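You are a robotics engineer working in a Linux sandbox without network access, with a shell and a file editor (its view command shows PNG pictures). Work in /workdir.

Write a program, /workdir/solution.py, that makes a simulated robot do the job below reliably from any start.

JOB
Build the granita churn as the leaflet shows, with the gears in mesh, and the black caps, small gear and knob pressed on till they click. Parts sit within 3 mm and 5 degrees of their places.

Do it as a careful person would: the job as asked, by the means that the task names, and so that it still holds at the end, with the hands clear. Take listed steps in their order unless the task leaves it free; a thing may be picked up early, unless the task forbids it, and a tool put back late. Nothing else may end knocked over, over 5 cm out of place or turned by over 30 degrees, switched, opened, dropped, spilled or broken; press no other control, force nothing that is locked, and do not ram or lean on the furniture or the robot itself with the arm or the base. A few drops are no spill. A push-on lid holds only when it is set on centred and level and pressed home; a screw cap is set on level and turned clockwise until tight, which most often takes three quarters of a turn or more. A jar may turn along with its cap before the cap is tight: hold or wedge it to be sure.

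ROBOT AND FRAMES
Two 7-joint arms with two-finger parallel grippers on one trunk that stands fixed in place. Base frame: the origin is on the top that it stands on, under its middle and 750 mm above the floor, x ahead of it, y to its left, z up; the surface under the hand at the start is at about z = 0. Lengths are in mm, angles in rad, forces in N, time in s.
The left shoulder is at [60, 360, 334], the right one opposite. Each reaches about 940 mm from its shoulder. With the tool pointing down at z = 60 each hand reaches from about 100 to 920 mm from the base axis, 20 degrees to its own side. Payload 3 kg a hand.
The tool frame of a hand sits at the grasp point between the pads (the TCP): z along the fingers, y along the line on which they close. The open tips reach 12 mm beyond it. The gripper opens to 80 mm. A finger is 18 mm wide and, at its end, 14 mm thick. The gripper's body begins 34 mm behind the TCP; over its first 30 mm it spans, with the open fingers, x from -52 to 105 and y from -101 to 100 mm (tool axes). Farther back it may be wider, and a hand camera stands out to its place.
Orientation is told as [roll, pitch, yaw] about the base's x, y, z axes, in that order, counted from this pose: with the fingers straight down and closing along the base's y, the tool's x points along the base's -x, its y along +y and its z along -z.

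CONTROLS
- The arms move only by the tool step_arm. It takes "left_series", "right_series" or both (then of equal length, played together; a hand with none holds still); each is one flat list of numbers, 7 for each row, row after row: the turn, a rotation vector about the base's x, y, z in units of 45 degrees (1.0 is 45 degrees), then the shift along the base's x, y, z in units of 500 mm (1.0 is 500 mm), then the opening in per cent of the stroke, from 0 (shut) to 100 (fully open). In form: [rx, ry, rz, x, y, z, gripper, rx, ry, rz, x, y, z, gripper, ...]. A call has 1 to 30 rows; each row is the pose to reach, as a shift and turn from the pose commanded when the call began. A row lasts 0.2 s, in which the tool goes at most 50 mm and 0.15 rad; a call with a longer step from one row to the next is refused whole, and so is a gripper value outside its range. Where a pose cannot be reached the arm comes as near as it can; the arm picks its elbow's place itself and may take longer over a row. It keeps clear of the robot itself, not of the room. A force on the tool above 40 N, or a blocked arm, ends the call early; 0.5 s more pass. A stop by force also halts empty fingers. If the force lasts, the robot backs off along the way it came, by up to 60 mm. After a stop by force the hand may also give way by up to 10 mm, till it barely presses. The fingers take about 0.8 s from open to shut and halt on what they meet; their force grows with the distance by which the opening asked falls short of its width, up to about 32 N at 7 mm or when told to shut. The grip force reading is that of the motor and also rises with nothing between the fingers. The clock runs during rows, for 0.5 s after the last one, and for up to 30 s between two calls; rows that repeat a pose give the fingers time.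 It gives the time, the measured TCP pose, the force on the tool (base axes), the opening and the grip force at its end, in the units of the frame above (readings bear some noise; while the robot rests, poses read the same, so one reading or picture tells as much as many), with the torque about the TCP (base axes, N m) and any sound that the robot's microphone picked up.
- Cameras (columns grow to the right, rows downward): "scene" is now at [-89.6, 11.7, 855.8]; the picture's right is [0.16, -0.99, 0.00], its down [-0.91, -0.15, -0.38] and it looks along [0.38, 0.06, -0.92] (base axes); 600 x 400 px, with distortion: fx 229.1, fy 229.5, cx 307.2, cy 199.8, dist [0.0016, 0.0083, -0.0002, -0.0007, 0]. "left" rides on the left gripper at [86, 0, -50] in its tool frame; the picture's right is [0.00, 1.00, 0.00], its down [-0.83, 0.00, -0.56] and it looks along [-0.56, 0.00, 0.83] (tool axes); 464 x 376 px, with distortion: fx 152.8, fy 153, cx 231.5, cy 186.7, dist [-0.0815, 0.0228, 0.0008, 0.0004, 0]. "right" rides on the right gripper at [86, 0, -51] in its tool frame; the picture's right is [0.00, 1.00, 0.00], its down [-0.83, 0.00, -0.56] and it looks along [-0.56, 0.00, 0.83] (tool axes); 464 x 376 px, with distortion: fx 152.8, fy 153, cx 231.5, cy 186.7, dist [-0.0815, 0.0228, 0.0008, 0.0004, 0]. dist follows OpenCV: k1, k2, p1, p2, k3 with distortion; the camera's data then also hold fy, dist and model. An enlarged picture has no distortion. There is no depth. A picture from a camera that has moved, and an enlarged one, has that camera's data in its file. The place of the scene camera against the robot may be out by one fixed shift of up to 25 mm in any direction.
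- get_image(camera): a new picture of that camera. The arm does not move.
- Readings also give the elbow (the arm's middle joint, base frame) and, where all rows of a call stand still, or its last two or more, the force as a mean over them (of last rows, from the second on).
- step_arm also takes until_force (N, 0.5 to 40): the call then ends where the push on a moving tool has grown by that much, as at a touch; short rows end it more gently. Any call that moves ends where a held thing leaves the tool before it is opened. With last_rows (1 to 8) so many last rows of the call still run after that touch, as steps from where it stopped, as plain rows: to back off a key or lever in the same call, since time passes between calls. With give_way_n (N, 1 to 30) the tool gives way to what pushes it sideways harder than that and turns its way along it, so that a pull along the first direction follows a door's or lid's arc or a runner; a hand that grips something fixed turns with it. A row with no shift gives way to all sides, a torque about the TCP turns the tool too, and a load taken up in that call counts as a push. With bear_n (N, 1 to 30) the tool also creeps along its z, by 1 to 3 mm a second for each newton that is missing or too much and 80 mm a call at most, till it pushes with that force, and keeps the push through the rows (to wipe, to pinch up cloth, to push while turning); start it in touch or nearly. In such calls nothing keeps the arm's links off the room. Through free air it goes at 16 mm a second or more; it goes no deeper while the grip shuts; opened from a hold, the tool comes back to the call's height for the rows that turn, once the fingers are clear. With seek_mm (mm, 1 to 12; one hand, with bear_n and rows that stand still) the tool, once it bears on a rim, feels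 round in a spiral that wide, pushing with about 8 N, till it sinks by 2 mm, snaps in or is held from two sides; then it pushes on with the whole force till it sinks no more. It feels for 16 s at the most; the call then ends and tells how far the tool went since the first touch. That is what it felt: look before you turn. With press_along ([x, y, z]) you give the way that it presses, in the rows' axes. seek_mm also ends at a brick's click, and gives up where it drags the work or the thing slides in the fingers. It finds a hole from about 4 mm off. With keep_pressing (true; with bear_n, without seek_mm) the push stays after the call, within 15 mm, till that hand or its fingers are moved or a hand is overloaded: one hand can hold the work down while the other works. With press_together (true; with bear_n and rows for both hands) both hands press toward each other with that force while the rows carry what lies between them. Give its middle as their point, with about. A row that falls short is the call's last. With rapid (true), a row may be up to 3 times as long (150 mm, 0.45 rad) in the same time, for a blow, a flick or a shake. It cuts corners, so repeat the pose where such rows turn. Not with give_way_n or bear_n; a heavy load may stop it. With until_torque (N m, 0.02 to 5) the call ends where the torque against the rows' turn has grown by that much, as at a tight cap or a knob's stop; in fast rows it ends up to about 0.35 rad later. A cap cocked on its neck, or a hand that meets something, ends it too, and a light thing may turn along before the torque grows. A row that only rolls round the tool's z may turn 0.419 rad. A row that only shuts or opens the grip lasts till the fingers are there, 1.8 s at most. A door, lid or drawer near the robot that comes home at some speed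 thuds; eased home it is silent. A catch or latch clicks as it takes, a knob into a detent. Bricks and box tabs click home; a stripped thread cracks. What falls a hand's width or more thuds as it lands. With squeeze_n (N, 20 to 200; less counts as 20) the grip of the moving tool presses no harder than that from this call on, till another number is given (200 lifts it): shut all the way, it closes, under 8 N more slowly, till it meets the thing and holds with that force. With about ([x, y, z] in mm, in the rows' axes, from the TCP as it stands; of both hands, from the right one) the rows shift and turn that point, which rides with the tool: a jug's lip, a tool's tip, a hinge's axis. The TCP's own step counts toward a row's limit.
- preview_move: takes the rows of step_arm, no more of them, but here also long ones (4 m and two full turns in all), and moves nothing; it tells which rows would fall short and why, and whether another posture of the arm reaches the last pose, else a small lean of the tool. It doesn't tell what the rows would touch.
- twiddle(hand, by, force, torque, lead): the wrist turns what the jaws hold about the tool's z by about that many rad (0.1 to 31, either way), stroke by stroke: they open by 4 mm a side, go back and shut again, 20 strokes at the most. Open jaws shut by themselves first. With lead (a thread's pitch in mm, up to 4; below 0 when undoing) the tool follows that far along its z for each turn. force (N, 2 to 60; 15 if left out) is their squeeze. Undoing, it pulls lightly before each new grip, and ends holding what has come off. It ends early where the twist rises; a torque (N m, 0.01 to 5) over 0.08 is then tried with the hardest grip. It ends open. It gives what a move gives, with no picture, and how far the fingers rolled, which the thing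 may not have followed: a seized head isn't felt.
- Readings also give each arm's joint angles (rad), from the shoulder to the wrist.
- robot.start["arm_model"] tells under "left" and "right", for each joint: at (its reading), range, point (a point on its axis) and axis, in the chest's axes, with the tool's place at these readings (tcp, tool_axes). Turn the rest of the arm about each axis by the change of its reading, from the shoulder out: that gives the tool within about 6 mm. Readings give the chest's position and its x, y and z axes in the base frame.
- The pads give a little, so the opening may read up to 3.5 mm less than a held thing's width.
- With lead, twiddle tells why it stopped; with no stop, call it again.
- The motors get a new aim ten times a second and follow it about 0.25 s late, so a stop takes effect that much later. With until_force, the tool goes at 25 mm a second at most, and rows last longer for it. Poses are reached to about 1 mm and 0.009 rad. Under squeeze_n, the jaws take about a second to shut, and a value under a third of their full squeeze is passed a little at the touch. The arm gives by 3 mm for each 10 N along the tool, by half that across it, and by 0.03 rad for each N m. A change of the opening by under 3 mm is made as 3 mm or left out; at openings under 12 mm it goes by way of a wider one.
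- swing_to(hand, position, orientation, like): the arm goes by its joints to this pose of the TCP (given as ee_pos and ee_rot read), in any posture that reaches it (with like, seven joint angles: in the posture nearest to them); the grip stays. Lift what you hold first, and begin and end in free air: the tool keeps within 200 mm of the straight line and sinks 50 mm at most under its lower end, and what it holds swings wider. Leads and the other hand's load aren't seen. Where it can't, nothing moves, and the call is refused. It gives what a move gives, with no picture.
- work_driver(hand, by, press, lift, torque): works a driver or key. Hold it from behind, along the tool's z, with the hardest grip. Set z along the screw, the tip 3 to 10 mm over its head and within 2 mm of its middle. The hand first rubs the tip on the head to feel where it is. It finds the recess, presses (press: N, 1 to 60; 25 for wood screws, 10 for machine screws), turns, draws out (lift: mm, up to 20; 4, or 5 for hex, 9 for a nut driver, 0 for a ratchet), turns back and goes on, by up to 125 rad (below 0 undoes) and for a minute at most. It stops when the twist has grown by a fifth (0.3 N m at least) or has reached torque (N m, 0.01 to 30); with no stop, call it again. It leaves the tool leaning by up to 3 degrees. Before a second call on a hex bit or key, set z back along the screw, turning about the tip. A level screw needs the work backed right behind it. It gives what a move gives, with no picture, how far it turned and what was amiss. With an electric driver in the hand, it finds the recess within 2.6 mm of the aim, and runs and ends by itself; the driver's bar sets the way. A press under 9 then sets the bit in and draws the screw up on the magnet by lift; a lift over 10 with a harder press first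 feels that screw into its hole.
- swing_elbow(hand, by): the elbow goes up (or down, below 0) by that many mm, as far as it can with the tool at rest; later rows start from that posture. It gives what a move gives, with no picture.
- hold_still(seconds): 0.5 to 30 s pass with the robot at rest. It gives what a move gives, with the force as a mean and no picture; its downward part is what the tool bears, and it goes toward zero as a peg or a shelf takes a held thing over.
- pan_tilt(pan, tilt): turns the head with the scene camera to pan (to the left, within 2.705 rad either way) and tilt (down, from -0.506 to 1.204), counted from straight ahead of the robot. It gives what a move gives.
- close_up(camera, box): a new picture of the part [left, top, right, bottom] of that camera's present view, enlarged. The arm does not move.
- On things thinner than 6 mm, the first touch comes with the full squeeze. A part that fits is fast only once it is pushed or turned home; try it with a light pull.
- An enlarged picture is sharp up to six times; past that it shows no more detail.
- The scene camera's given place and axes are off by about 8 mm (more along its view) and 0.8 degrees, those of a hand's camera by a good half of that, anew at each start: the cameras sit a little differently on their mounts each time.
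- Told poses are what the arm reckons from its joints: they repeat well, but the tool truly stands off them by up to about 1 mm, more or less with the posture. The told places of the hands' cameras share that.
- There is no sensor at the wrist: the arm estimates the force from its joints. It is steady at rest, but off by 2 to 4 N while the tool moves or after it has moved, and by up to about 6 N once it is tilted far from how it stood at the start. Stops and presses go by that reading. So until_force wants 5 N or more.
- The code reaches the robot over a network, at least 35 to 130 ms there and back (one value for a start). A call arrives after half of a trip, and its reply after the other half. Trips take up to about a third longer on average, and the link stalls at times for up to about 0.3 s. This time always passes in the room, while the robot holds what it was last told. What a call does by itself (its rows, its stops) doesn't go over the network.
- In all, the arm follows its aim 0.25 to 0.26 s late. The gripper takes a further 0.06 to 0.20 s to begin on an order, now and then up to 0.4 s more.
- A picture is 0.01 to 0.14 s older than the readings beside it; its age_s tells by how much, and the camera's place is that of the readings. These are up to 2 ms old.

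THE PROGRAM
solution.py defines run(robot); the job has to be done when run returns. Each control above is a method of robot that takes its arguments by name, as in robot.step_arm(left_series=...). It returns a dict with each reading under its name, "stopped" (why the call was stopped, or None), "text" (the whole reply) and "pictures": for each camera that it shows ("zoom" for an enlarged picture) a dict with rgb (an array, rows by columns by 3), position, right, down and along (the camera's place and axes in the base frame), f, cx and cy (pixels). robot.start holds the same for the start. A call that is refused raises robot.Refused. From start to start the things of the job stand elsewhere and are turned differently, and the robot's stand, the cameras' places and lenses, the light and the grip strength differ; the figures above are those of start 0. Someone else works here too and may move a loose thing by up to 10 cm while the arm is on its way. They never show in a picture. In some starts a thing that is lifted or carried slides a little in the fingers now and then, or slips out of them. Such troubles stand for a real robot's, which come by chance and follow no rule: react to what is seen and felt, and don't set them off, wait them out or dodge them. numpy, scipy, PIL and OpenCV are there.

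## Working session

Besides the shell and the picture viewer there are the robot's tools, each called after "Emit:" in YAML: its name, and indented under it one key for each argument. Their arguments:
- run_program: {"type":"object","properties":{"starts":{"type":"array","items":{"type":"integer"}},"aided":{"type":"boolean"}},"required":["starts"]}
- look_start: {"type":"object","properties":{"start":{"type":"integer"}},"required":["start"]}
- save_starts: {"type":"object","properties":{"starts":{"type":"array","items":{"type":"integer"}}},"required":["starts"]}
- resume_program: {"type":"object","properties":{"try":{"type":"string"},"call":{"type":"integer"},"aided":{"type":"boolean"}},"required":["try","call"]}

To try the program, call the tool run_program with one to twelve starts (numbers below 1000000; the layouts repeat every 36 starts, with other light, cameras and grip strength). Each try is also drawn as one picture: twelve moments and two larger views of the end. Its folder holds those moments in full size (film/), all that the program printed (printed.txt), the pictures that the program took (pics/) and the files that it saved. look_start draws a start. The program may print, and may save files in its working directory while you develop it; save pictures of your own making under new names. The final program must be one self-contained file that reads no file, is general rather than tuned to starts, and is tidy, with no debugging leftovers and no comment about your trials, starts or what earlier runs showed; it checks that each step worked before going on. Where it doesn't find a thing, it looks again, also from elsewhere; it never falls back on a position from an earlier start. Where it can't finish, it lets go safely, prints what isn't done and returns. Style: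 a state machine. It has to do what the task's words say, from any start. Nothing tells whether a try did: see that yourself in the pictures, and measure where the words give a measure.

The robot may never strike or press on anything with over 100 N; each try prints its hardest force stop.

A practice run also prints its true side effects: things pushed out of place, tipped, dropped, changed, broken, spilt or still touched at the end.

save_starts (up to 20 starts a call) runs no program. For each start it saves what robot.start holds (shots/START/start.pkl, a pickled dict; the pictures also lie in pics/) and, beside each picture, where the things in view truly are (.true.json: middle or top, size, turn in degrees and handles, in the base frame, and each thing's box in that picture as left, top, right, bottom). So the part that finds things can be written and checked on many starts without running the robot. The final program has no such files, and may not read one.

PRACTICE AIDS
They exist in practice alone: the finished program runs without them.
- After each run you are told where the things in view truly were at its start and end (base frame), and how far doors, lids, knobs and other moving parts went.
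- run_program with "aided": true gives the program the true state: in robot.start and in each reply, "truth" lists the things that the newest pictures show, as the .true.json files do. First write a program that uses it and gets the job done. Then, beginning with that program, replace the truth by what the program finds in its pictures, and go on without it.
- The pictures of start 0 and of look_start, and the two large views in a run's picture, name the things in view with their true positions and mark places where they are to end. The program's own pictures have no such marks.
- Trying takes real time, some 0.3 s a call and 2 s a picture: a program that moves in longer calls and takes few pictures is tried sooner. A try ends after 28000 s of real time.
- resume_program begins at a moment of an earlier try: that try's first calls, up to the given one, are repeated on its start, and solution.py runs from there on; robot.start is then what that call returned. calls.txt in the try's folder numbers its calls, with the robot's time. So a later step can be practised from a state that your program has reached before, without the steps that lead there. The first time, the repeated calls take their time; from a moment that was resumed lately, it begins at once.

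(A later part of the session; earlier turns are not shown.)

```bash
cd /workdir; cat src/g_kit.py src/f_hand.py
```

```text
# ---------------------------------------------------------------- how the parts lie, are held and go together

CELL = 3.0
BENCH = np.stack(np.meshgrid(np.arange(-20, 790, CELL), np.arange(-1000, 790, CELL), indexing='ij'), -1)
PAD = np.array([(x, 0, z) for x in np.linspace(-9, 9, 19) for z in np.linspace(-7, 11.7, 19)])
LEANS = ((0.0, 0.0), (0.2, 0.5), (-0.2, 0.6), (0.4, 1.0), (-0.4, 1.2), (0.6, 1.8))
FINE = (0.0, PI / 36, -PI / 36)
EASY, HARD = 5.5, 30.0  # bounds on the cost of a plan; a grasp that costs more will only do for a tug

# The closing fingers turn the part on the bench by `skew`.
Grasp = collections.namedtuple('Grasp', 'pose width cost skew', defaults=[0.0])


def pinches(width, tip, top, headings, leans=LEANS, x=0.0, y=0.0, cost=0.0, beyond=0.0):
    """Grasps with the fingertips at the height `tip`, and the pads, as far as they lie below `top`, around (x, y).

    That point lies `beyond` mm farther out toward the tips of a leaning hand.
    """
    grasps = []
    for heading, (lean, lean_cost) in itertools.product(headings, leans):
        pose = tool_at(0, 0, 0, heading, lean)
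        pad, ahead = carry(pose, PAD), unit(pose[:3, 2] * (1, 1, 0))
        z = max(tip - pad[:, 2].min(), 2.5 - carry(pose, hand_corners(0)[8:])[:, 2].min())
        touching = pad[pad[:, 2] + z < top]
        if len(touching) > 12:
            middle = touching.mean(0) + beyond * ahead
            if np.sum(np.abs((touching - middle) @ ahead + 2 * (cost > HARD)) < 0.5) >= 3:
                grasps.append(Grasp(shift(x - middle[0], y - middle[1], z) @ pose, width, cost + lean_cost))
    return grasps


def reaches(width, tip, top, headings, cost=0.0):
    """Grasps with the hand leaning far over, for things that lie close to the robot."""
    leans = ((-0.55, 2.0), (0.8, 2.2), (0.88, 2.4), (0.95, 2.6), (-0.62, 2.8))
    return [grasp for beyond in (0, 3, 5.5, 8, 10.5) for grasp in pinches(
        width, tip, top, headings, leans, cost=cost + beyond ** 2 / 12 + HARD * (beyond > 4), beyond=beyond)]


def askew(grasps):
    """The grasps, and the same with the hand turned so that it has to swing the part round as it closes."""
    return grasps + [Grasp(turn(Z * skew) @ grasp.pose, grasp.width, grasp.cost + 3 + 4 * abs(skew), skew)
                     for grasp in grasps for skew in (0.3, -0.3, 0.65, -0.65)]


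def slants(width, x, z, y=0.0, cost=0.0):
    """Grasps at a point by a hand that leans toward +x; leaning the other way, it turns that side of the part up."""
    leans = ((0, PI / 4, 0.0), (0, 0.62, 0.3), (0, 0.95, 0.3), (PI, -PI / 4, 0.3), (PI, -0.62, 0.5))
    return [Grasp(tool_at(x, y, z, heading, lean), width, cost + extra) for heading, lean, extra in leans]


def lifts(width, tip, top, x=0.0, headings=(0, PI)):
    """Grasps that only serve to bring a fallen part to a better place."""
    return pinches(width, tip, top, headings, LEANS[:5], x, cost=EASY)


def spins(period):
    """The turns after which a thing is the same again; a period of 0 stands for a round thing."""
    return np.arange(0, 2 * PI - 0.01, period or PI / 12)


class Rest:
    """A way in which a part lies on the bench; `pose` is the part's pose in a frame on the bench below it.

    It is looked for at the height `level`. It is the same again after a turn by `period`,
    and nearly the same after one by `alike`.
    """

    def __init__(self, shape, level, period, grasps, alike=None, pose=np.eye(4)):
        self.shape, self.level, self.pose = shape.moved(pose), level, pose
        self.period, self.alike = period, alike or period
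        self.grasps = sorted(grasps, key=lambda grasp: grasp.cost)
        self.radius = norm(self.shape.skin[:, :2]).max()

    def stencil(self):
        """Weights, a millimetre apart, that respond to the paint as it shows from straight above."""
        reach = np.arange(-np.ceil(self.radius) - 21, np.ceil(self.radius) + 22)
        points = np.stack(np.meshgrid(reach, reach, [0], indexing='ij'), -1).reshape(-1, 3)
        inside = np.concatenate([self.shape.shows_paint(chunk, Z * 1e5) for chunk in np.array_split(points, 20)])
        apart = ndimage.distance_transform_edt(~inside.reshape(len(reach), -1))
        inside, around = apart < 1.5, (apart > 6) & (apart < 20)
        return (inside / inside.sum() - 0.9 * around / around.sum()).astype(np.float32)

    def response(self, share, yaw):
        size = len(self.stencil)
        cells = 2 * int(size / CELL / 2) + 1
        warp = cv2.getRotationMatrix2D((size // 2, size // 2), np.degrees(yaw), 1 / CELL)
        warp[:, 2] += cells // 2 - size // 2
        weights = cv2.warpAffine(cv2.GaussianBlur(self.stencil, (0, 0), CELL / 2), warp, (cells, cells))
        return cv2.filter2D(share, -1, weights * CELL ** 2, borderType=cv2.BORDER_REPLICATE)


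# Built in, a part is the same again after a turn by `period`. It is laid out in the first of its `rests`;
# after a fall it may be in another one.
Kind = collections.namedtuple('Kind', 'name shape period rests')


def upright(name, shape, level, period, grasps, alike=None):
    return Kind(name, shape, period, [Rest(shape, level, period, grasps, alike)])


def add_side(kind, height, grasps, spin=0.0, alike=PI, shape=None):
    """Lets a part lie with its axis at `height` and its top toward +x."""
    pose = shift(-kind.shape.skin[:, 2].max() / 2, 0, height) @ turn(Y * PI / 2) @ turn(Z * spin)
    kind.rests.append(Rest(shape or kind.shape, 1.5 * height, 2 * PI, grasps, alike, pose))


def add_upside_down(kind, grasps, spin=0.0):
    top = kind.shape.skin[:, 2].max()
    kind.rests.append(Rest(kind.shape, top, kind.period, grasps, pose=shift(z=top) @ turn(Y * PI) @ turn(Z * spin)))


def knob_kind():
    """The knob lies on its side: a hand that leans one way takes it, and leans the other way to set it on."""
    shape, lying = knob_shape(), shift(-16.5, 0, 8.5) @ turn(Y * np.radians(88))
    grasps = (pinches(18, 1.4, 15.6, [0], ((PI / 4, 0.0), (0.65, 0.4), (0.92, 0.6)), x=2.5)
              + askew(pinches(18, 1.4, 15.6, [0, PI], LEANS[:5], cost=EASY) + reaches(18, 1.4, 13, [0, PI], EASY))
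              + pinches(33, 1.4, 15.6, [PI / 2, -PI / 2], LEANS[:5], cost=EASY + 3)
              + reaches(33, 1.4, 13, [PI / 2, -PI / 2], EASY + 3))
    return Kind('knob', shape, 0, [Rest(shape, 9, 2 * PI, grasps, PI, lying)])


STAND = upright('stand', stand_shape(), 80, PI, [])
PACK = upright('chiller pack', pack_shape(), 80, PI,
               askew(pinches(20, 75.8, 92, [0]) + reaches(20, 75.8, 92, [0]))
               + pinches(66, 75.8, 92, [PI / 2], cost=0.2) + pinches(66, 82, 92, [PI / 2], cost=1.7)
               + [grasp for x in (20, -20) for grasp in pinches(20, 75.8, 92, [0], x=x, cost=1.2)]
               + reaches(66, 80, 92, [PI / 2]))
CAN = upright('can', can_shape(), 103, 0,
              pinches(3.6, 78, 105, [0, PI], y=40.6) + pinches(3.6, 95.7, 105, [0, PI], y=40.6, cost=2.5))
PADDLE = upright('paddle', paddle_shape(), 70, PI / 2, pinches(10, 110, 134, np.arange(4) * PI / 8))
LID = upright('lid', lid_shape(), 9, 0,
              pinches(27, 12, 27, [0]) + pinches(27, 17, 27, [0], cost=2.0) + reaches(27, 13, 27, FINE))
BRIDGE = upright('bridge', bridge_shape(), 6, 2 * PI,
                 [grasp for x in (2, 18, -15, 55, -50, 88, -88) for grasp in pinches(
                     30, 1.6, 9, [0, PI], x=x, cost=abs(x - 2) / 15)]
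                 + pinches(7.5, 11.5, 24, np.arange(1, 24) * PI / 12, x=AXLE_X, cost=5.0), PI)
CAP = upright('cap', cap_shape(), 12, 0, pinches(19, 2.2, 16, [0]) + reaches(19, 2.2, 16, FINE))
SMALL_GEAR = upright('small gear', small_gear_shape(), 10, PI / 6,
                     pinches(16.5, 13.2, 20.5, [0, PI / 12]) + reaches(16.5, 13, 20.5, np.arange(4) * PI / 24))
BETWEEN_TEETH = CRANK_TO_TOOTH + PI / 24 + spins(PI / 12)
LARGE_GEAR = upright('large gear', large_gear_shape(), 8, 2 * PI,
                     pinches(50.5, 1.6, 11, BETWEEN_TEETH) + reaches(50.5, 1.6, 11, BETWEEN_TEETH), PI / 12)
KNOB = knob_kind()

add_side(PACK, 10.05, slants(66, 43.6, 16.4) + slants(66, 30, 16.4, cost=0.5) + slants(66, 30, 20, cost=1.5)
         + lifts(66, 1.6, 17) + lifts(66, 1.6, 17, 30) + lifts(66, 1.6, 17, -30), PI / 2, shape=striped_pack_shape())
add_side(PACK, 33.05, slants(20, 43.6, 48) + slants(20, 32, 54, cost=0.5) + lifts(20, 46, 63), shape=striped_pack_shape())
add_side(CAN, 42, slants(4.5, 47, 45, 40.3) + slants(4.5, 47, 45, -40.3))
add_side(PADDLE, 27.4, slants(10, 48, 29) + lifts(10, 15, 33, 20), PI / 4, 2 * PI)
add_side(CAP, 10, slants(19, 8, 16.4) + slants(19, 11, 20, cost=1.0) + lifts(19, 1.6, 18)
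         + lifts(18, 1.6, 17, headings=(PI / 2, -PI / 2)), alike=PI / 2)
add_upside_down(CAP, slants(19, 10, 20) + lifts(19, 2.2, 16, headings=[0]))
add_side(SMALL_GEAR, 13.3, slants(16.5, 16.5, 16.4) + lifts(26.4, 1.6, 20, -5), PI / 12)
add_upside_down(SMALL_GEAR, slants(26.4, 6.7, 20) + lifts(26.4, 9, 22, headings=[0]), PI / 12)

# The leaflet's steps. A part goes to the place `at` on its `base`, at the height `z` and the turn `yaw`
# in the stand's frame. It first meets something `lead` mm above that.
Step = collections.namedtuple('Step', 'kind base at z yaw lead clicks')
STEPS = (
    [Step(PACK, STAND, carry(pose, -Y * SLOT_Y)[:2], FLOOR_Z, yaw_of(pose), 73, False) for pose in QUARTERS]
    + [Step(CAN, STAND, (0, 0), FLOOR_Z, 0, 94, False),
       Step(PADDLE, STAND, (0, 0), 16, 0, 101, False),
       Step(LID, PADDLE, (0, 0), 110, 0, 55, False),
       Step(BRIDGE, STAND, (0, 0), BRIDGE_Z, 0, 25, False)]
    + [Step(CAP, STAND, (side * POST_X, 0), 150, 0, 14, True) for side in (1, -1)]
    + [Step(SMALL_GEAR, BRIDGE, (0, 0), 150.8, np.radians(11.4), 15, True),
       Step(LARGE_GEAR, BRIDGE, (AXLE_X, 0), 151, -PI / 2, 16, False),
       Step(KNOB, LARGE_GEAR, (CRANK_RADIUS, 0), 163.3, 0, 14, True)])


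class Part:
    """A part of the kit. Its pose is told in the frame of its `holder`: the bench (None), a hand or the stand."""

    def __init__(self, kind, rest, spot):
        self.kind, self.shape = kind, kind.shape
        self.lay(rest, spot)

    def lay(self, rest, spot):
        self.rest, self.holder, self.local = rest, None, spot @ rest.pose

    def attach(self, holder, pose):
        self.holder, self.local = holder, inverse(holder.pose) @ pose

    @property
    def pose(self):
        return self.local if self.holder is None else self.holder.pose @ self.local

    @property
    def spot(self):
        return self.pose @ inverse(self.rest.pose)

    @property
    def skin(self):
        return carry(self.pose, self.shape.skin)


# ---------------------------------------------------------------- choosing a grasp and the ways to and from it

# The poses of a way lead from free air down to the `end`-th of the poses that were on offer.
Way = collections.namedtuple('Way', 'cost poses lift posture end')
NEAR, RELEASE = 35.0, 9.0
DRIFTS = ((0, 0.0), (70, 0.0), (70, 0.9), (70, -0.9), (130, 0.0), (110, 1.5), (110, -1.5))  # how far, and which way round


def opening_for(grasp):
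    return min(Hand.STROKE, (grasp.width + 18 * abs(np.sin(grasp.skew))) / np.cos(grasp.skew) + 12)


def tightness(room):
    return 2.5 * np.exp(-room / 7) if room > 1.5 else np.inf


def on_bench(kind, pose):
    return carry(pose, kind.shape.skin)[:, 2].min() < FLOOR_Z / 2


def priced(room, targets, hold, gap):
    """The (cost, tool pose) pairs for holding a part at each of the `targets` (cost, pose)."""
    return [(cost + tightness(room.around_hand(pose @ hold, gap)), pose @ hold) for cost, pose in targets]


def between(start, end, count):
    return [shift(*(origin(end) - origin(start)) * share) @ start for share in np.linspace(0, 1, count)]


def passable(room, near, hover, gap, load):
    """Whether the hand and its load have room between two poses close to the robot."""
    poses = between(near, hover, 7)
    passed = np.vstack([carry(pose, load) for pose in poses[2:]])
    slanting = norm(origin(hover)[:2] - origin(near)[:2]) > 1
    return (room.around_trunk(passed) > 4 and (not slanting or room.around_points(passed).min() > 3)
            and all(room.around_hand(pose, gap) > 1.5 for pose in poses))


def best_way(room, arm, ends, gap, load, bound, plumbs=(NEAR, 22.0), rise=130.0):
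    """The cheapest way down to one of the `ends` (cost, tool pose), with `load` (points) in the hand on part of it.

    Its last stretch, as long as one of the `plumbs`, is plumb. Close to the robot it may come in on a slant.
    """
    best = None
    for index, (cost, end) in sorted(enumerate(ends), key=lambda each: each[1][0]):
        if cost >= bound:
            break
        outward = np.r_[min(origin(end)[:2] - np.vstack([(0, 0), room.trunk.axes]), key=norm), 0]
        close = norm(outward) < 300
        least = close and room.best_posture(arm, [end], bound - cost)
        for (drift, aside), lift in itertools.product(DRIFTS, plumbs) if least else [(DRIFTS[0], plumbs[0])] * (not close):
            extra = cost + drift / 300 + abs(aside) / 2 + (plumbs[0] - lift) / 15
            if close and extra + least[0] >= bound:
                continue
            near, hover = raised(end, lift), shift(*carry(turn(Z * aside), drift * unit(outward)) + Z * rise) @ end
            found = ((not close or passable(room, near, hover, gap, load))
                     and room.best_posture(arm, between(hover, near, 2 + close) + [end], bound - extra))
            if found:
                bound = extra + found[0]
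                best = Way(bound, [hover, near, end], lift, found[1], index)
    return best

# ---------------------------------------------------------------- driving the hands

FINEST_PIXEL = 0.17  # mm; the shapes are no truer than that


class Trouble(Exception):
    """A step did not go as planned; the state machine decides what to do about it."""


class NoWay(Trouble):
    """An arm found no clear way to where it should go."""


class Lost(Trouble):
    """A part is not where it should be."""


class StandMoved(Trouble):
    """The stand is not where it was."""


class Hand:
    """One arm with its gripper and camera."""

    STROKE = 80.0

    def __init__(self, robot, name):
        self.robot, self.name, self.reading = robot, name, robot.start
        self.arm = Arm(robot.start['arm_model'][name], robot.start['chest position'])
        self.lens = robot.start['pictures'][name]
        self.mounts = [inverse(self.pose) @ camera_pose(self.lens)]
        self.correction, self.aimed = np.eye(4), False
        self.opening = self.STROKE
        self.load, self.held_gap = np.zeros((0, 4)), 0.0
        self.clicks, self.wood = 0, None

    @property
    def pose(self):
        pose = shift(*self.reading[self.name + '_ee_pos'])
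        pose[:3, :3] = Rotation.from_euler('xyz', self.reading[self.name + '_ee_rot']).as_matrix()
        return pose @ POINTING_DOWN

    @property
    def joints(self):
        return np.array(self.reading[self.name + '_joint angles'])

    @property
    def gap(self):
        return self.reading[self.name + '_finger_gap']

    @property
    def force(self):
        return np.array(self.reading[self.name + '_force'])

    @property
    def clearance(self):
        """How far the gripper is above the bench."""
        return carry(self.pose, hand_corners(round(self.gap)))[:, 2].min()

    @property
    def mount(self):
        """Where the camera is told to sit on the tool, averaged over the readings."""
        mount = shift(*np.median([origin(pose) for pose in self.mounts], 0))
        mount[:3, :3] = Rotation.from_matrix([pose[:3, :3] for pose in self.mounts]).mean().as_matrix()
        return mount

    def take_on(self, points):
        """From now on the hand carries a thing with these points (tool frame)."""
        self.load, self.held_gap = as_balls(thinned(points, 20), 12.0), self.gap

    def unload(self):
        self.load, self.held_gap = np.zeros((0, 4)), 0.0

    def note(self, reading):
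        self.reading = reading
        self.clicks += any(word in str(reading.get('heard')) for word in ('snap', 'click'))
        if self.gap < max(self.held_gap - 5, self.held_gap / 2):
            self.unload()
            raise Lost(f'the {self.name} hand has lost its load')
        return reading

    def series(self, steps):
        return {self.name + '_series': [float(value) for step in steps for value in (
            *np.divide(step[3:], PI / 4), *np.divide(step[:3], 500), 100 * self.opening / self.STROKE)]}

    def steps_to(self, poses):
        return [np.r_[origin(pose) - origin(self.pose), rotvec_between(self.pose, pose)] for pose in poses]

    def can_follow(self, poses):
        """Whether the robot itself finds the way through these poses in reach."""
        return 'every row is in reach' in self.robot.preview_move(**self.series(self.steps_to(poses)))['text']

    def rows(self, steps, **options):
        """Plays steps (shift, turn) from the commanded pose; tells whether all of them were played."""
        reading = self.note(self.robot.step_arm(**self.series(steps), **options))
        if any('out of reach' in key for key in reading):
            raise Trouble(f'the {self.name} arm fell short of its pose')
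        return not reading['stopped']

    def slide(self, way, turning=(0, 0, 0), pace=30.0, **options):
        """Moves the tool by `way` in a straight line, `pace` mm to a row; tells whether nothing stopped it."""
        count = max(1, int(np.ceil(max(norm(way) / pace, norm(turning) / 0.11))))
        step = np.r_[way, turning] / count
        return all(self.rows(np.outer(np.arange(1, min(30, count - done) + 1), step), **options)
                   for done in range(0, count, 30))

    def move(self, pose, **options):
        if not self.slide(origin(pose) - origin(self.pose), rotvec_between(self.pose, pose), **options):
            raise Trouble(f'the {self.name} hand was stopped on its way')

    def align(self, pose, points):
        """Moves to a pose and takes up what the arm lags, till `points` (tool frame) are over their places."""
        for _ in range(4):
            self.move(pose)
            if norm((carry(pose, points) - carry(self.pose, points))[:, :2]).max() < 0.6:
                break

    def grip(self, opening, **options):
        self.opening = float(np.clip(opening, 0, self.STROKE))
        self.rows(np.zeros((1, 6)), **options)

    def wait(self, seconds=0.5):
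        self.note(self.robot.hold_still(seconds=seconds))

    def travel(self, goal, room):
        """Goes by the joints to a posture, on a way that is clear of the room."""
        for _ in range(3):
            start = self.joints
            for way in itertools.islice(room.routes(self.arm, start, goal, self.load), 4):
                postures = [joints for begin, end in zip([start] + way, way) for joints in np.linspace(
                    begin, end, 2 + int(np.abs(end - begin)[:6].max()))[1:]]
                if all(self.swing(joints) or self.glide(joints) for joints in postures):
                    return
                if np.abs(self.joints - start).max() > 0.05:
                    break
            else:
                break
        raise NoWay(f'the {self.name} arm found no clear way')

    def swing(self, joints):
        """Has the robot swing the arm to a posture; tells whether it would."""
        pose = self.arm.tool(joints)
        angles = Rotation.from_matrix((pose @ POINTING_DOWN)[:3, :3]).as_euler('xyz')
        try:
            reading = self.robot.swing_to(hand=self.name, position=origin(pose).tolist(), orientation=angles.tolist(),
                                          like=joints.tolist())
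        except self.robot.Refused:
            return False
        if self.note(reading)['stopped']:
            raise Trouble(f'the {self.name} arm was stopped on its way: {reading["stopped"]}')
        return True

    def glide(self, joints):
        """The same by rows, which the robot plays closer to its trunk than it will swing."""
        count = 1 + int(np.abs(joints - self.joints).sum() / 0.05)
        poses = [self.arm.tool(each) for each in np.linspace(self.joints, joints, count + 1)[1:]]
        for done in range(0, count, 30):
            if not self.can_follow(poses[done:done + 30]):
                return False
            if not self.rows(self.steps_to(poses[done:done + 30])):
                raise Trouble(f'the {self.name} arm was stopped on its way')
        return True

    def view(self, picture):
        told = camera_pose(picture)
        self.mounts = self.mounts[-40:] + [inverse(self.pose) @ told]
        tool = told @ inverse(self.mount)
        view = View(picture, told @ self.correction, [(hand_shape(round(self.gap)), tool)], self.wood)
        view.hand, view.told, view.tool = self, told, tool
        return view

    def look_wide(self):
        return self.view(self.robot.get_image(camera=self.name)['pictures'][self.name])

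    def look(self, box):
        box = [int(round(value)) for value in box]
        return self.view(self.robot.close_up(camera=self.name, box=box)['pictures']['zoom'])

    def look_at(self, points, margin):
        """An enlarged picture that takes in the points and `margin` mm around them."""
        lens = self.lens
        local = carry(inverse(self.pose @ self.mount @ self.correction), np.atleast_2d(points))
        depth = np.maximum(local[:, 2:], 30)
        flat = np.clip(local[:, :2] / depth, -1.6, 1.6)
        square = (flat ** 2).sum(1, keepdims=True)
        bulge = 1 + lens['dist'][0] * square + lens['dist'][1] * square ** 2
        pixels = (lens['cx'], lens['cy']) + lens['f'] * flat * bulge
        extra = lens['f'] * margin / depth * np.sqrt(1 + square)
        size = np.array(lens['rgb'].shape[1::-1])
        low, high = (pixels - extra).min(0), (pixels + extra).max(0)
        half = size / 2 * np.clip(((high - low) / size).max(), max(1 / 6, FINEST_PIXEL * lens['f'] / depth.mean()), 1)
        middle = np.clip((low + high) / 2, half, size - half)
        return self.look(np.r_[middle - half, middle + half])
```

```bash
cd /workdir; sed -n 290,485p src/i_churn.py
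```

```text
        for spot in list(itertools.islice(self.free_spots(part, rest), 40 if rest.alike > 1 else 4)):
            part.lay(rest, spot)
            onward = self.best_plan(part, self.seats(part) if rest is part.kind.rests[0] else None, bound)
            if onward:
                targets += [(onward.cost / 3, spot @ turn(Z * each) @ rest.pose) for each in turns]
            if len(targets) > max(5, len(turns)):
                break
        part.rest, part.holder, part.local = kept
        return targets

    def turnovers(self, part, index=1):
        """The same for a fallen part and one of its kind's later rests, as long as that is no step back."""
        rests = part.kind.rests
        return self.stopovers(part, rest=rests[index]) if index <= rests.index(part.rest) else []

    def allowed(self, hand, ends):
        """The (cost, tool pose) pairs, with no end of cost for those at which this hand has failed."""
        barred = [pose for name, pose in self.barred if name == hand.name]
        return [(np.inf if any(norm(origin(end) - origin(pose)) < 6 and norm(rotvec_between(end, pose)) < 0.12
                               for pose in barred) else cost, end) for cost, end in ends]

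    def heights(self, targets):
        """How far over these targets (cost, pose) the way down is plumb, and where it begins: above the posts."""
        if on_bench(self.step.kind, targets[0][1]):
            return (NEAR,), 130
        return (self.step.lead + 14,), max(self.step.lead + 45, 205 - targets[0][1][2, 3])

    def best_plan(self, part, targets, bound):
        """The cheapest way to take a part to one of the `targets` (cost, pose) or, with None, just to take it."""
        rooms = {hand: self.room(hand, without=part) for hand in self.hands if hand.aimed}
        room, best = next(iter(rooms.values())), None
        poses = [part.spot @ turn(Z * yaw) @ part.rest.pose for yaw in spins(part.rest.period)]
        for grasp in part.rest.grasps:
            if grasp.cost + 0.3 >= bound:
                break
            gap, hold = opening_for(grasp), inverse(part.rest.pose) @ turn(-Z * grasp.skew) @ grasp.pose
            picks = priced(room, [(grasp.cost, pose) for pose in poses], inverse(part.rest.pose) @ grasp.pose, gap)
            if min(cost for cost, _ in picks) >= bound:
                continue
            places = priced(room, targets or [], hold, grasp.width + RELEASE)
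            load = carry(inverse(hold), part.shape.skin[::8])
            for hand in rooms:
                change = 0.3 if self.plan and hand is not self.hand else 0.0
                left = bound - change - min((cost for cost, _ in places), default=0.0)
                fetch = best_way(rooms[hand], hand.arm, self.allowed(hand, picks), gap, load, left)
                if fetch and not targets:
                    bound = change + fetch.cost
                    best = Plan(bound, part, hand, grasp, poses[fetch.end], fetch, None, None)
                elif fetch and (bring := best_way(rooms[hand], hand.arm, self.allowed(hand, places), gap, load,
                                                  bound - change - fetch.cost, *self.heights(targets))):
                    bound = change + fetch.cost + bring.cost
                    best = Plan(bound, part, hand, grasp, poses[fetch.end], fetch, bring, targets[bring.end][1])
        return best

    def best_tug(self, thing, plans, way):
        """The best of the `plans` for sliding a thing along `way`, priced by how well the next part can then be taken."""
        kept, tugs = thing.local, []
        body = np.vstack([part.skin[::4] for part in self.parts if thing in (part, part.holder)])
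        for plan in plans:
            start, end = plan.fetch.poses[2], shift(*way) @ plan.fetch.poses[2]
            room, arm = self.room(plan.hand, without=thing), plan.hand.arm
            if (passable(room, start, end, plan.grasp.width, carry(inverse(start), body))
                    and room.best_posture(arm, [start, end])):
                thing.local = shift(*way) @ kept
                away = best_way(self.room(plan.hand, without=plan.part), arm, [(0.0, end)], plan.grasp.width + RELEASE,
                                -Z[None] * 50, HARD)
                tugs += [plan._replace(bring=away)] if away else []
                thing.local = kept
        thing.local = shift(*way) @ kept
        takes = [take.cost for part in self.loose() if tugs and (take := self.best_plan(part, None, HARD))]
        thing.local = kept
        return takes and min(tugs, key=lambda tug: tug.cost)._replace(cost=min(takes))

    def cheapest(self, parts, offer, bound):
        """The best plan for taking any of the parts to one of the targets on `offer` for it."""
        best = None
        for part in parts:
            targets = offer(part)
            best = targets and self.best_plan(part, targets, best.cost if best else bound) or best
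        return best

    def loose(self):
        """The parts on the bench that would do for the present step."""
        return [part for part in self.parts if part.kind is self.step.kind and part.holder is None]

    def adopt(self, plan):
        self.plan, self.aim = plan, inverse(self.seat()) @ plan.target

    # ------------------------------------------------------------ states: getting to know the bench

    def rise(self):
        for hand in self.hands:
            hand.move(raised(hand.pose, max(0, SURVEY_HEIGHT - hand.pose[2, 3])))
        return self.survey

    def survey(self):
        self.close_views, self.wide_views = [], []
        for hand in self.hands:
            views = []
            for _ in self.tour(hand, self.setbacks):
                views.append(hand.look(BELOW_FINGERS))
                self.wide_views.append(hand.look_wide())
            if not views:
                raise Trouble(f'the {hand.name} hand reached no point of view')
            hand.wood = np.median([view.wood for view in views if view.colours], 0)
            self.close_views += views
        self.walls = np.minimum(bench_limits(self.wide_views) - 5, 735)
        return self.find_stand

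    def find_stand(self):
        found = candidates(STAND.rests, self.close_views, 0)
        if not found:
            raise Trouble('the stand is not to be seen')
        self.stand = Part(STAND, *found[0][1:])
        self.parts = [self.stand]
        return self.calibrate

    def calibrate(self):
        """Finds how each camera truly sits on its hand, from views all round the stand."""
        stand, seen = self.stand, []
        x, y, _ = origin(stand.pose)
        for hand in reversed(self.hands):
            ahead = np.arctan2(y - hand.arm.shoulder[1], x - hand.arm.shoulder[0])
            poses = [standing(x, y, z, ahead + hand.arm.side * heading) @ tool_at(forward, 0, 0, 0, lean)
                     for heading, z, forward, lean in ((-1.6, 290, 10, 0), (-0.6, 330, 130, 0.3), (0.3, 300, -110, -0.4),
                                                       (1.3, 290, 10, 0), (2.6, 290, 10, 0), (0, 340, -250, -0.6),
                                                       (0, 400, 0, 0), (0.4, 420, -330, -0.6))]
            views = [self.look(hand, stand, 15) for _ in self.visit(hand, poses, 5)]
            if len(views) > 1:
                pose, support = fit_camera(stand.shape, stand.pose, views)
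                if support > 0.7:
                    hand.correction, hand.aimed = inverse(views[0].told) @ views[0].pose, True
                    stand.local, seen = pose, seen + views
        if not seen:
            raise Trouble('the cameras could not be calibrated on the stand')
        for view in self.close_views + self.wide_views:
            view.pose = view.told @ view.hand.correction
        vote = badge_side(stand.pose, seen + self.close_views)
        if abs(vote) < 0.1:
            raise Trouble('the badge on the stand is not to be seen')
        stand.local = stand.pose @ turn(Z * PI * (vote < 0))
        return self.map_bench

    def map_bench(self):
        for kind in (PACK, CAN, PADDLE, LID, BRIDGE, LARGE_GEAR, CAP, SMALL_GEAR, KNOB):
            missing = sum(step.kind is kind for step in STEPS)
            for mark, rest, spot in candidates(kind.rests[:1], self.close_views, missing):
                if missing and mark > FOUND and self.is_new(part := Part(kind, rest, spot)):
                    self.parts.append(part)
                    missing -= 1
        self.clutter = clutter(obstacle_points(self.wide_views), self.parts)
        self.wide_views = []
        return self.choose

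    # ------------------------------------------------------------ states: fetching a part

    def choose(self):
        """Picks the next part and a plan for it: straight to its seat if that is easy, else by way of a free spot."""
        if len(self.built) == len(STEPS):
            return self.finish
        if not self.loose():
            return self.seek
        best = self.cheapest(self.loose(), self.seats, EASY)
        in_reach = [] if best else [part for part in self.loose() if self.best_plan(part, None, HARD)]
        for offer in (self.stopovers, self.seats, functools.partial(self.stopovers, bound=HARD),
                      self.turnovers, functools.partial(self.turnovers, index=2)):
            best = best or self.cheapest(in_reach, offer, HARD)
        if not best:
            return self.make_room
        self.adopt(best)
        best.part.local = best.part_pose
        return self.approach

    def make_room(self):
        """Plans a short tug, at the next part or else at the stand, after which a hand can take that part."""
        choices = [(part, [part]) for part in self.loose()]
        if any(norm(origin(part.pose) - origin(self.stand.pose)) < 320 for part in self.loose()):
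            choices.append((self.stand, [part for part in self.built if part.kind is PACK]))
        for thing, handles in choices:
            plans = [plan for plan in (self.best_plan(part, None, 3 * HARD) for part in handles) if plan]
            for length in (42, 75, 110) if plans else ():
                tugs = [tug for way in length * circle(12) if (tug := self.best_tug(thing, plans, way))]
                if tugs:
                    self.plan = min(tugs, key=lambda tug: tug.cost)
                    return self.tug
        return self.trim_margins

    def trim_margins(self):
        """Gives up some of the safety margin over the clutter near the next part; the hand will feel its way there."""
        for part in self.loose():
            self.clutter[norm(self.clutter[:, :2] - origin(part.pose)[:2]) < 150, 2] -= 12
        self.setbacks += 4
        raise Trouble(f'there is no clear way to take the {self.step.kind.name}')

    def tug(self):
        """Slides a part over the bench, or the stand by a pack that sits in it."""
```

```bash
cd /workdir; cat src/e_arm.py src/h_survey.py
```

```text
# ---------------------------------------------------------------- the arms' geometry

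UPPER_ARM, FOREARM, WRIST = np.array([82.5, 0, 316]), np.array([-82.5, 0, 384]), np.array([-88.0, 0, 207])
MAST_BALLS = np.array([(21 - 0.2 * z, 0, z, 22) for z in range(120, 800, 30)] + [(-110, 0, 850, 80)], float)
# Balls (x, y, z, radius) around each link of the right arm, in that link's frame.
LINK_BALLS = [np.array(balls, float) for balls in (
    [(0, 0, 110, 62), (0, 0, 190, 62), (30, 0, 265, 62), (82.5, 50, 316, 62), (82.5, -50, 316, 62)],
    [(-70, 0, 60, 62), (-82.5, 0, 130, 60), (-82.5, 0, 195, 58)],
    [(0, 55, -130, 45), (0, 75, -65, 42), (0, 60, 0, 60)],
    [(0, 0, 0, 56), (-88, 0, -35, 50), (-88, 0, 20, 50), (-88, 0, 75, 48)],
    [(0, y, -68, 40) for y in (-70, -25, 25, 70)] + [(90, 0, -68, 26), (-40, 0, -65, 28),
                                                     (0, 45, -12, 26), (0, -45, -12, 26), (0, 0, -10, 24)])]
UPPER_BALLS, HAND_BALLS = len(LINK_BALLS[0]), len(LINK_BALLS[-1])


def about_z(angles):
    cos, sin, zero = np.cos(angles), np.sin(angles), np.zeros_like(angles)
    return np.stack([cos, -sin, zero, sin, cos, zero, zero, zero, zero + 1], -1).reshape(zero.shape + (3, 3))


def about_y(angles):
    cos, sin, zero = np.cos(angles), np.sin(angles), np.zeros_like(angles)
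    return np.stack([cos, zero, sin, zero, zero + 1, zero, -sin, zero, cos], -1).reshape(zero.shape + (3, 3))


def ball_gaps(balls, others):
    """The least gap between each set of `balls` and the `others`."""
    apart = norm(balls[..., None, :3] - others[:, :3]) - balls[..., None, 3] - others[:, 3]
    return apart.min((-2, -1))


class Arm:
    """Kinematics of one arm; the left one is the mirror image of the right."""

    def __init__(self, model, chest):
        self.side = np.sign(model['axis'][0][2])
        self.signs = np.where(np.arange(7) % 2, 1.0, self.side)
        self.shoulder = np.add(model['point'][0], chest)
        self.limits = np.array(model['range'])
        x, y, top = self.shoulder
        self.column = np.array([(x, y, z, 66) for z in np.arange(40, top - 30, 50)]
                               + [(x, y, top, 90), (x - 80, y, 45, 85)])

    def links(self, joints):
        """The (origin, axes) of the upper arm, elbow, forearm, wrist and tool."""
        q = np.moveaxis(np.asarray(joints, float) * self.signs, -1, 0)
        upper = about_z(q[0]) @ about_y(q[1]) @ about_z(q[2])
        lower = upper @ about_y(q[3])
        fore = lower @ about_z(q[4])
        hand = fore @ about_y(q[5])
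        elbow = self.shoulder + upper @ UPPER_ARM
        wrist = elbow + lower @ FOREARM
        return [(self.shoulder + 0 * elbow, upper), (elbow, lower), (wrist, fore), (wrist, hand),
                (wrist + hand @ WRIST, hand @ about_z(q[6]))]

    def tool(self, joints):
        pose = np.eye(4)
        pose[:3, 3], pose[:3, :3] = self.links(joints)[-1]
        return pose

    def balls(self, joints, load=np.zeros((0, 4))):
        """Balls around the moving links, and around the `load` (tool frame), for each posture."""
        sets = []
        mirrored = [balls * (1, self.side, 1, 1) for balls in LINK_BALLS]
        for (place, axes), balls in zip(self.links(joints), mirrored[:-1] + [np.vstack([load, mirrored[-1]])]):
            centres = place[..., None, :] + balls[:, :3] @ np.swapaxes(axes, -1, -2)
            sets.append(np.concatenate([centres, np.broadcast_to(balls[:, 3:], centres.shape[:-1] + (1,))], -1))
        return np.concatenate(sets, -2)

    def postures(self, pose, count=200):
        """The ways to reach a pose with the elbow more or less up, out of `count` angles of the last joint."""
        last = np.linspace(*self.limits[6], count + 2)[1:-1] * self.side
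        hand = pose[:3, :3] @ about_z(-last)
        wrist = origin(pose) - self.shoulder - hand @ WRIST
        in_hand = np.einsum('nji,nj->ni', hand, wrist)
        a, b = norm(UPPER_ARM), norm(FOREARM)
        branches = []
        with np.errstate(invalid='ignore'):
            bend = (np.arccos(((wrist ** 2).sum(1) - a * a - b * b) / (2 * a * b))
                    + np.arctan2(UPPER_ARM[0], UPPER_ARM[2]) - np.arctan2(FOREARM[0], FOREARM[2]))
            in_lower = about_y(-bend) @ UPPER_ARM + FOREARM
            spread = np.arccos(in_lower[:, 2] / np.hypot(in_hand[:, 0], in_hand[:, 2]))
            for flip in (1, -1):
                nod = wrap(flip * spread - np.arctan2(in_hand[:, 0], in_hand[:, 2]) - 1.3) + 1.3
                in_fore = np.einsum('nij,nj->ni', about_y(nod), in_hand)
                twist = wrap(np.arctan2(0 * bend, in_lower[:, 0]) - np.arctan2(in_fore[:, 1], in_fore[:, 0]))
                upper = hand @ about_y(-nod) @ about_z(-twist) @ about_y(-bend)
                for lean in (1, -1):
                    branches.append(np.stack([np.arctan2(lean * upper[:, 1, 2], lean * upper[:, 0, 2]),
                                              lean * np.arccos(np.clip(upper[:, 2, 2], -1, 1)),
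                                              np.arctan2(lean * upper[:, 2, 1], -lean * upper[:, 2, 0]),
                                              bend, twist, nod, last], 1))
            joints = np.vstack(branches) * self.signs
            return joints[(self.slack(joints) > 0.03).all(1) & (np.abs(joints[:, 2]) < 1.4)]

    def slack(self, joints):
        """How far each joint is from its stops; a stretched elbow counts as at a stop."""
        low = np.where(np.arange(7) == 3, 0.62, self.limits[:, 0])
        return np.minimum(joints - low, self.limits[:, 1] - joints)


class Trunk:
    """The robot's fixed parts, and the fences that its own guard draws around each arm's foot and shoulder."""

    SHOULDER_FENCE = 135.0

    def __init__(self, shoulders):
        self.shape, self.shoulders, self.axes = trunk_shape(shoulders), np.array(shoulders), np.array(shoulders)[:, :2]
        fences = [(x, y, z) + (FOOT_RADIUS + 4) * circle(120) for x, y in self.axes for z in range(4, 260, 5)]
        outside = self.shape.skin[norm(self.shape.skin[:, None, :2] - self.axes).min(1) > FOOT_RADIUS + 2]
        self.balls = np.vstack([as_balls(outside, 4.0), as_balls(np.vstack(fences), 0.0)])

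    def way_out(self, points):
        """The shift that takes points on the bench out from under the arms' feet."""
        nearest = min((points[:, None, :2] - self.axes).reshape(-1, 2), key=norm)
        return np.r_[unit(nearest) * max(FOOT_RADIUS + 7 - norm(nearest), 0), 0]


class Room:
    """What an arm has to keep clear of: small balls on things, the bench, the walls and the rest of the robot."""

    def __init__(self, things, walls, trunk, robot_balls):
        self.things = np.vstack([things, trunk.balls])
        self.walls, self.trunk, self.robot_balls = np.array(walls), trunk, robot_balls
        self.tree = cKDTree(self.things[:, :3], balanced_tree=False)

    def around_hand(self, pose, gap):
        """The room left around the gripper; the fingertips may come close to the bench."""
        corners = carry(pose, hand_corners(round(gap)))
        if corners[:8, 2].min() < 0.8:
            return -1.0
        room = min(30.0, corners[8:, 2].min(), (self.walls - corners[:, :2]).min(),
                   norm(corners[:, None] - self.trunk.shoulders).min() - Trunk.SHOULDER_FENCE)
        near = self.things[self.tree.query_ball_point(carry(pose, Z * -55), 150)]
        local = carry(inverse(pose), near[:, :3])
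        close = (np.abs(local[:, 0] - 28) < 115) & (local[:, 2] < 42)
        return (hand_shape(round(gap)).distance(local[close]) - near[close, 3]).min(initial=room)

    def around_points(self, points):
        apart, index = self.tree.query(points, eps=0.08, distance_upper_bound=130)
        return apart - self.things[np.minimum(index, len(self.things) - 1), 3]

    def around_arm(self, arm, joints, load=np.zeros((0, 4)), with_hand=True):
        """The room left around the arm in each posture."""
        balls = arm.balls(joints, load)
        tested = balls if with_hand else balls[..., :-HAND_BALLS - len(load), :]
        room = np.min([self.around_points(tested[..., :3]), tested[..., 2], (self.walls - tested[..., :2]).min(-1)], 0)
        return np.min([(room - tested[..., 3]).min(-1), ball_gaps(tested, self.robot_balls),
                       ball_gaps(balls[..., UPPER_BALLS + 1:, :], arm.column) + 8], 0)

    def around_trunk(self, points):
        return self.trunk.shape.distance(points).min()

    def best_posture(self, arm, poses, bound=np.inf):
        """The cost of the best way through `poses`, and its posture at the first; None if none is within `bound`."""
        chain = []
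        for pose in reversed(poses):
            options = arm.postures(pose)
            if not len(options):
                return None
            chain.insert(0, options[norm(chain[0][:, None] - options).argmin(1)] if chain else options)
        joints = np.stack(chain, 1)
        joints = joints[np.abs(np.diff(joints, axis=1)).max((1, 2), initial=0) < 0.9]
        cost = (joints ** 2 @ (0.04, 0, 0.5, 0, 0.15, 0, 0)).max(1)
        cost += 6 * np.maximum(0.25 - arm.slack(joints), 0).sum(2).max(1)
        order = cost.argsort()[:min(40, (cost < bound).sum())]
        if not len(order):
            return None
        room = self.around_arm(arm, joints[order], with_hand=False).min(1)
        cost = np.where(room > 12, cost[order] + np.maximum(60 - room, 0) / 25, np.inf)
        return (cost.min(), joints[order[cost.argmin()], 0]) if cost.min() < bound else None

    def waypoints(self, arm, start, goal, load):
        """Clear postures scattered around the straight way between two, with the hand hardly more tilted."""
        dice, count = np.random.default_rng(0), 1500
        shares = np.clip(dice.uniform(-0.3, 1.3, (count, 1)), 0, 1)
        scatter = dice.normal(size=(count, 7)) * dice.uniform(0.08, 0.6, (count, 1))
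        scatter[:, 5] = 0.3 * scatter[:, 5] - scatter[:, 1] - scatter[:, 3]
        joints = np.vstack([start, goal, start + shares * (goal - start) + scatter * (1, 0.8, 0.6, 0.8, 0.4, 1, 1)])
        tilts = np.arccos(-arm.links(joints)[-1][1][:, 2, 2].clip(-1, 1))
        joints = joints[2:][(tilts[2:] < tilts[:2].max() + 0.45) & (arm.slack(joints[2:]) > 0.08).all(1)]
        return joints[self.around_arm(arm, joints, load) > 35][:130]

    def routes(self, arm, start, goal, load):
        """Yields clear ways between two postures as lists of postures, the shorter ones first."""
        ends = self.around_arm(arm, np.array([start, goal]), load)

        @functools.cache
        def clear(a, b):
            joints = np.linspace(nodes[a], nodes[b], 2 + int(np.abs(nodes[b] - nodes[a]).max() / 0.04))
            needed = np.min([np.full(len(joints), 25.0)] + [room - 4 + 25 * np.abs(joints - end)[:, :6].max(1)
                                                            for end, room in zip((start, goal), ends)], 0)
            return (self.around_arm(arm, joints, load) > needed).all()

        nodes = np.array([start, goal])
        if clear(0, 1):
            yield [goal]
        nodes = np.vstack([nodes, self.waypoints(arm, start, goal, load)])
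        lengths = norm((nodes[:, None] - nodes) * (1, 1, 0.7, 0.8, 0.5, 0.5, 0.3)) + 0.3
        lengths[0, 1] = np.inf
        for _ in range(900):
            before, way = dijkstra(lengths, indices=0, return_predecessors=True)[1], [1]
            while way[0] > 0:
                way.insert(0, before[way[0]])
            if way[0] < 0:
                return
            legs = list(zip(way, way[1:]))
            blocked = next((leg for leg in legs[:1] + legs[:0:-1] if not clear(*sorted(leg))), None)
            if blocked is None:
                yield list(nodes[way[1:]])
            lengths[blocked or legs[0]] = np.inf


# ---------------------------------------------------------------- finding the parts on the bench

def paint_map(views, paint, level):
    """For each cell of the bench, the share of the views that show the paint at that height over it."""
    points = np.concatenate([BENCH, np.full(BENCH.shape[:2] + (1,), level)], -1)
    total, count = np.zeros((2,) + BENCH.shape[:2], np.float32)
    for view in views:
        pixels = view.project(points)
        seen = view.contains(pixels)
        total[seen] += sample(view.likeness(paint), pixels[seen])
        count += seen
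    return total / (count + 0.5)


def proposals(rest, views, count):
    """The likeliest poses of a part, judged by its paint alone."""
    share = paint_map(views, rest.shape.paint, rest.level)
    yaws = np.arange(0, rest.alike, 0.2 if rest.radius < 60 else 0.1) if rest.alike > 1 else [0.0]
    scores = np.array([rest.response(share, yaw) for yaw in yaws])
    best, poses = scores.max(0), []
    while len(poses) < count and best.max() > 0.08:
        cell = np.unravel_index(best.argmax(), best.shape)
        poses.append(standing(*BENCH[cell], 0, yaws[scores[:, cell[0], cell[1]].argmax()]))
        best[norm(BENCH - BENCH[cell]) < np.clip(1.3 * rest.radius, 20, 42)] = 0
    return poses


def merit(shape, pose, views):
    """0 to 1: how well the two best views bear a pose out."""
    marks = sorted(support * np.sqrt(max(paint, 0)) * min(1.0, 1.5 * shown)
                   for support, paint, shown in (evidence(shape, pose, view) for view in views))
    return float(np.mean(marks[-2:])) if marks else 0.0


def settle(rest, spot, views, span=8.0, turned=True):
    """Fits a part that lies within `span` of a spot and may be `turned`; returns the true spot and its merit."""
    shape, middle = rest.shape, carry(spot, rest.shape.skin.mean(0))
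    views = sorted((view for view in views if view.contains(view.project(middle), 8)),
                   key=lambda view: norm(origin(view.pose) - middle))[:4]
    if not views:
        return spot, 0.0
    freedom = np.array([span, span, 0, 0, 0, min(0.25, 1.2 * span / rest.radius) * (rest.alike > 1)])
    spot = fit(shape, search(shape, spot, views, freedom), views, freedom, (4, 3, 2, 2))[0]
    if turned and 0 < rest.alike < 1 and views[0].pixel_size(middle) < 0.8:
        freedom = np.array([1, 1, 0, 0, 0, rest.alike / 2])
        spot = fit(shape, search(shape, spot, views, freedom, 1.5), views, freedom, (3, 2, 2))[0]
    yaws = np.arange(0.0, rest.period - 0.01, rest.alike) if rest.period and turned else [0.0]
    spots = [spot @ turn(Z * yaw) for yaw in yaws]
    if len(spots) == 2:
        spots[1] = fit(shape, spots[1], views, freedom, (5, 3, 2, 2))[0]
    merits = [merit(shape, each, views) for each in spots]
    return spots[np.argmax(merits)], max(merits)


def candidates(rests, views, count):
    """The (merit, rest, spot) at which a part may lie in one of the `rests`, the best first."""
    found = [(mark, rest, spot) for rest in rests
             for spot, mark in (settle(rest, guess, views) for guess in proposals(rest, views, count + 4))]
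    return sorted(found, key=lambda each: -each[0])


def identify(kind, views, near):
    """The (merit, rest, spot) that best explains close views of a part which lies `near` a point."""
    found = [(0.0, None, None)]
    for rest in kind.rests:
        turns = np.arange(0, rest.alike, 0.4) if rest.alike > 1 and rest.radius < 25 else [0.0]
        for guess in proposals(rest, views, 2):
            if norm(origin(guess) - near) < 10 + rest.radius:
                found += [(mark, rest, spot) for spot, mark in (settle(rest, guess @ turn(Z * yaw), views) for yaw in turns)]
    return max(found, key=lambda each: each[0])


def overlap(a, b):
    return a.shape.distance(carry(inverse(a.pose), b.skin)).min() < -2


def badge_side(pose, views):
    """Above 0 if the stand's yellow badge shows on the pose's -y side, below 0 if on the other; 0 if unseen."""
    vote = 0.0
    for side, view in itertools.product((1, -1), views):
        points = carry(pose, [(x, -74 * side, 43 + z) for x in (-8, 0, 8) for z in (-8, 0, 8)])
        facing = unit(origin(view.pose) - points[4]) @ pose[:3, 1] * -side
        if facing > 0.15 and view.shows(points).all():
            yellow, teal = (sample(view.likeness(paint), view.project(points)).mean() for paint in (YELLOW, TEAL))
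            vote += side * facing * (2 * yellow - teal)
    return vote


# ---------------------------------------------------------------- mapping everything else

def level_warp(view, z):
    """The homography from (x, y) at the height z to the view's pixels."""
    back = inverse(view.pose)
    return view.matrix() @ np.c_[back[:3, :2], back[:3, 2] * z + back[:3, 3]]


def raised_points(view, others):
    """Points that stand off the bench, found by sweeping a level upward till the views agree."""
    def plain(each):
        tones = each.blurred(0.6) - (each.wood[0], 0, 0)
        return np.where(each.open[..., None], tones, 9).astype(np.float32)

    levels, size = np.arange(0, 300, 4.0), tuple(view.size)
    own, theirs = plain(view), [plain(other) for other in others]
    slopes = [cv2.blur(np.abs(cv2.Sobel(view.blurred(0.8), -1, *way)).sum(2), (5, 5)) for way in ((1, 0), (0, 1))]
    rows, columns = np.nonzero((np.minimum(*slopes) > 0.12) & (view.likeness(WOOD) < 0.5)
                               & ndimage.binary_erosion(view.open, iterations=3))
    costs = []
    for z in levels:
        back, each = np.linalg.inv(level_warp(view, z)), []
        for other, tones in zip(others, theirs):
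            warped = cv2.warpPerspective(tones, level_warp(other, z) @ back, size,
                                         flags=cv2.INTER_LINEAR | cv2.WARP_INVERSE_MAP, borderValue=(9, 9, 9))
            change = np.minimum(cv2.transform(cv2.absdiff(warped, own), np.ones((1, 3))), 0.5)
            each.append(cv2.blur(change, (7, 7))[rows, columns])
        costs.append(np.sort(each, 0)[:2].mean(0))
    costs = np.array(costs)
    height, least = levels[costs.argmin(0)], costs.min(0)
    rival = np.where(np.abs(levels[:, None] - height) > 15, costs, 1).min(0)
    sure = (least < 0.2) & (least < 0.75 * rival) & (height > 10) & (height < levels[-1])
    return view.on_level(np.c_[columns, rows][sure], height[sure, None])


def obstacle_points(views):
    """Points on whatever stands on the bench; each is borne out by two views."""
    clouds = []
    for view in views:
        others = sorted(views, key=lambda other: norm(origin(other.pose) - origin(view.pose)))[1:5]
        clouds.append(thinned(raised_points(view, others), 5.0))
    points = np.vstack(clouds)
    votes = sum(cKDTree(cloud).query_ball_point(points, 10.0, return_length=True) >= 3 for cloud in clouds if len(cloud))
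    return thinned(points[votes >= 2], 6.0)


def bench_limits(views):
    """How far the bench was seen to reach ahead and to the left; walls may begin there."""
    wooden = ndimage.binary_opening(paint_map(views, WOOD, 0) > 0.4, iterations=5)
    labels = ndimage.label(wooden)[0]
    return BENCH[labels == np.bincount(labels[wooden]).argmax()].max(0)


def apart_from(parts, points):
    """The points that do not lie over or beside one of the parts."""
    for part in parts:
        sides = ConvexHull(part.skin[:, :2]).equations
        points = points[(points[:, :2] @ sides[:, :2].T + sides[:, 2]).max(1) > 14]
    return points


def clutter(points, parts):
    """Balls on the things that are not parts of the kit.

    The cameras miss thin upright pieces, so a low thing of some size is taken to be as tall as a pack,
    and anything that is well out of the hands' way as taller than the stand.
    """
    points = apart_from(parts, points)
    cells = np.round((points[:, :2] - BENCH[0, 0]) / 8).astype(int)
    keep = ((cells >= 0) & (cells < 250)).all(1)
    heights = np.zeros((250, 250))
    np.maximum.at(heights, tuple(cells[keep].T), points[keep, 2])
    labels, count = ndimage.label(ndimage.binary_dilation(heights > 0))
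    kit, balls = cKDTree(np.vstack([part.skin[:, :2] for part in parts])), [np.zeros((0, 3))]
    for label in range(1, count + 1):
        footprint = ndimage.binary_erosion(ndimage.binary_fill_holes(labels == label))
        if footprint.sum() < 12:
            continue
        places, tops = BENCH[0, 0] + 8 * np.argwhere(footprint), heights[footprint]
        tops = np.maximum(tops, np.where(kit.query(places)[0] > 170, 210, 88 * (np.percentile(tops, 90) < 150)))
        balls += [np.c_[places, tops * share] for share in np.linspace(1, 0.1, 9)]
    balls = np.vstack(balls)
    return as_balls(thinned(balls[balls[:, 2] > 0], 8.0), 6.0)
```

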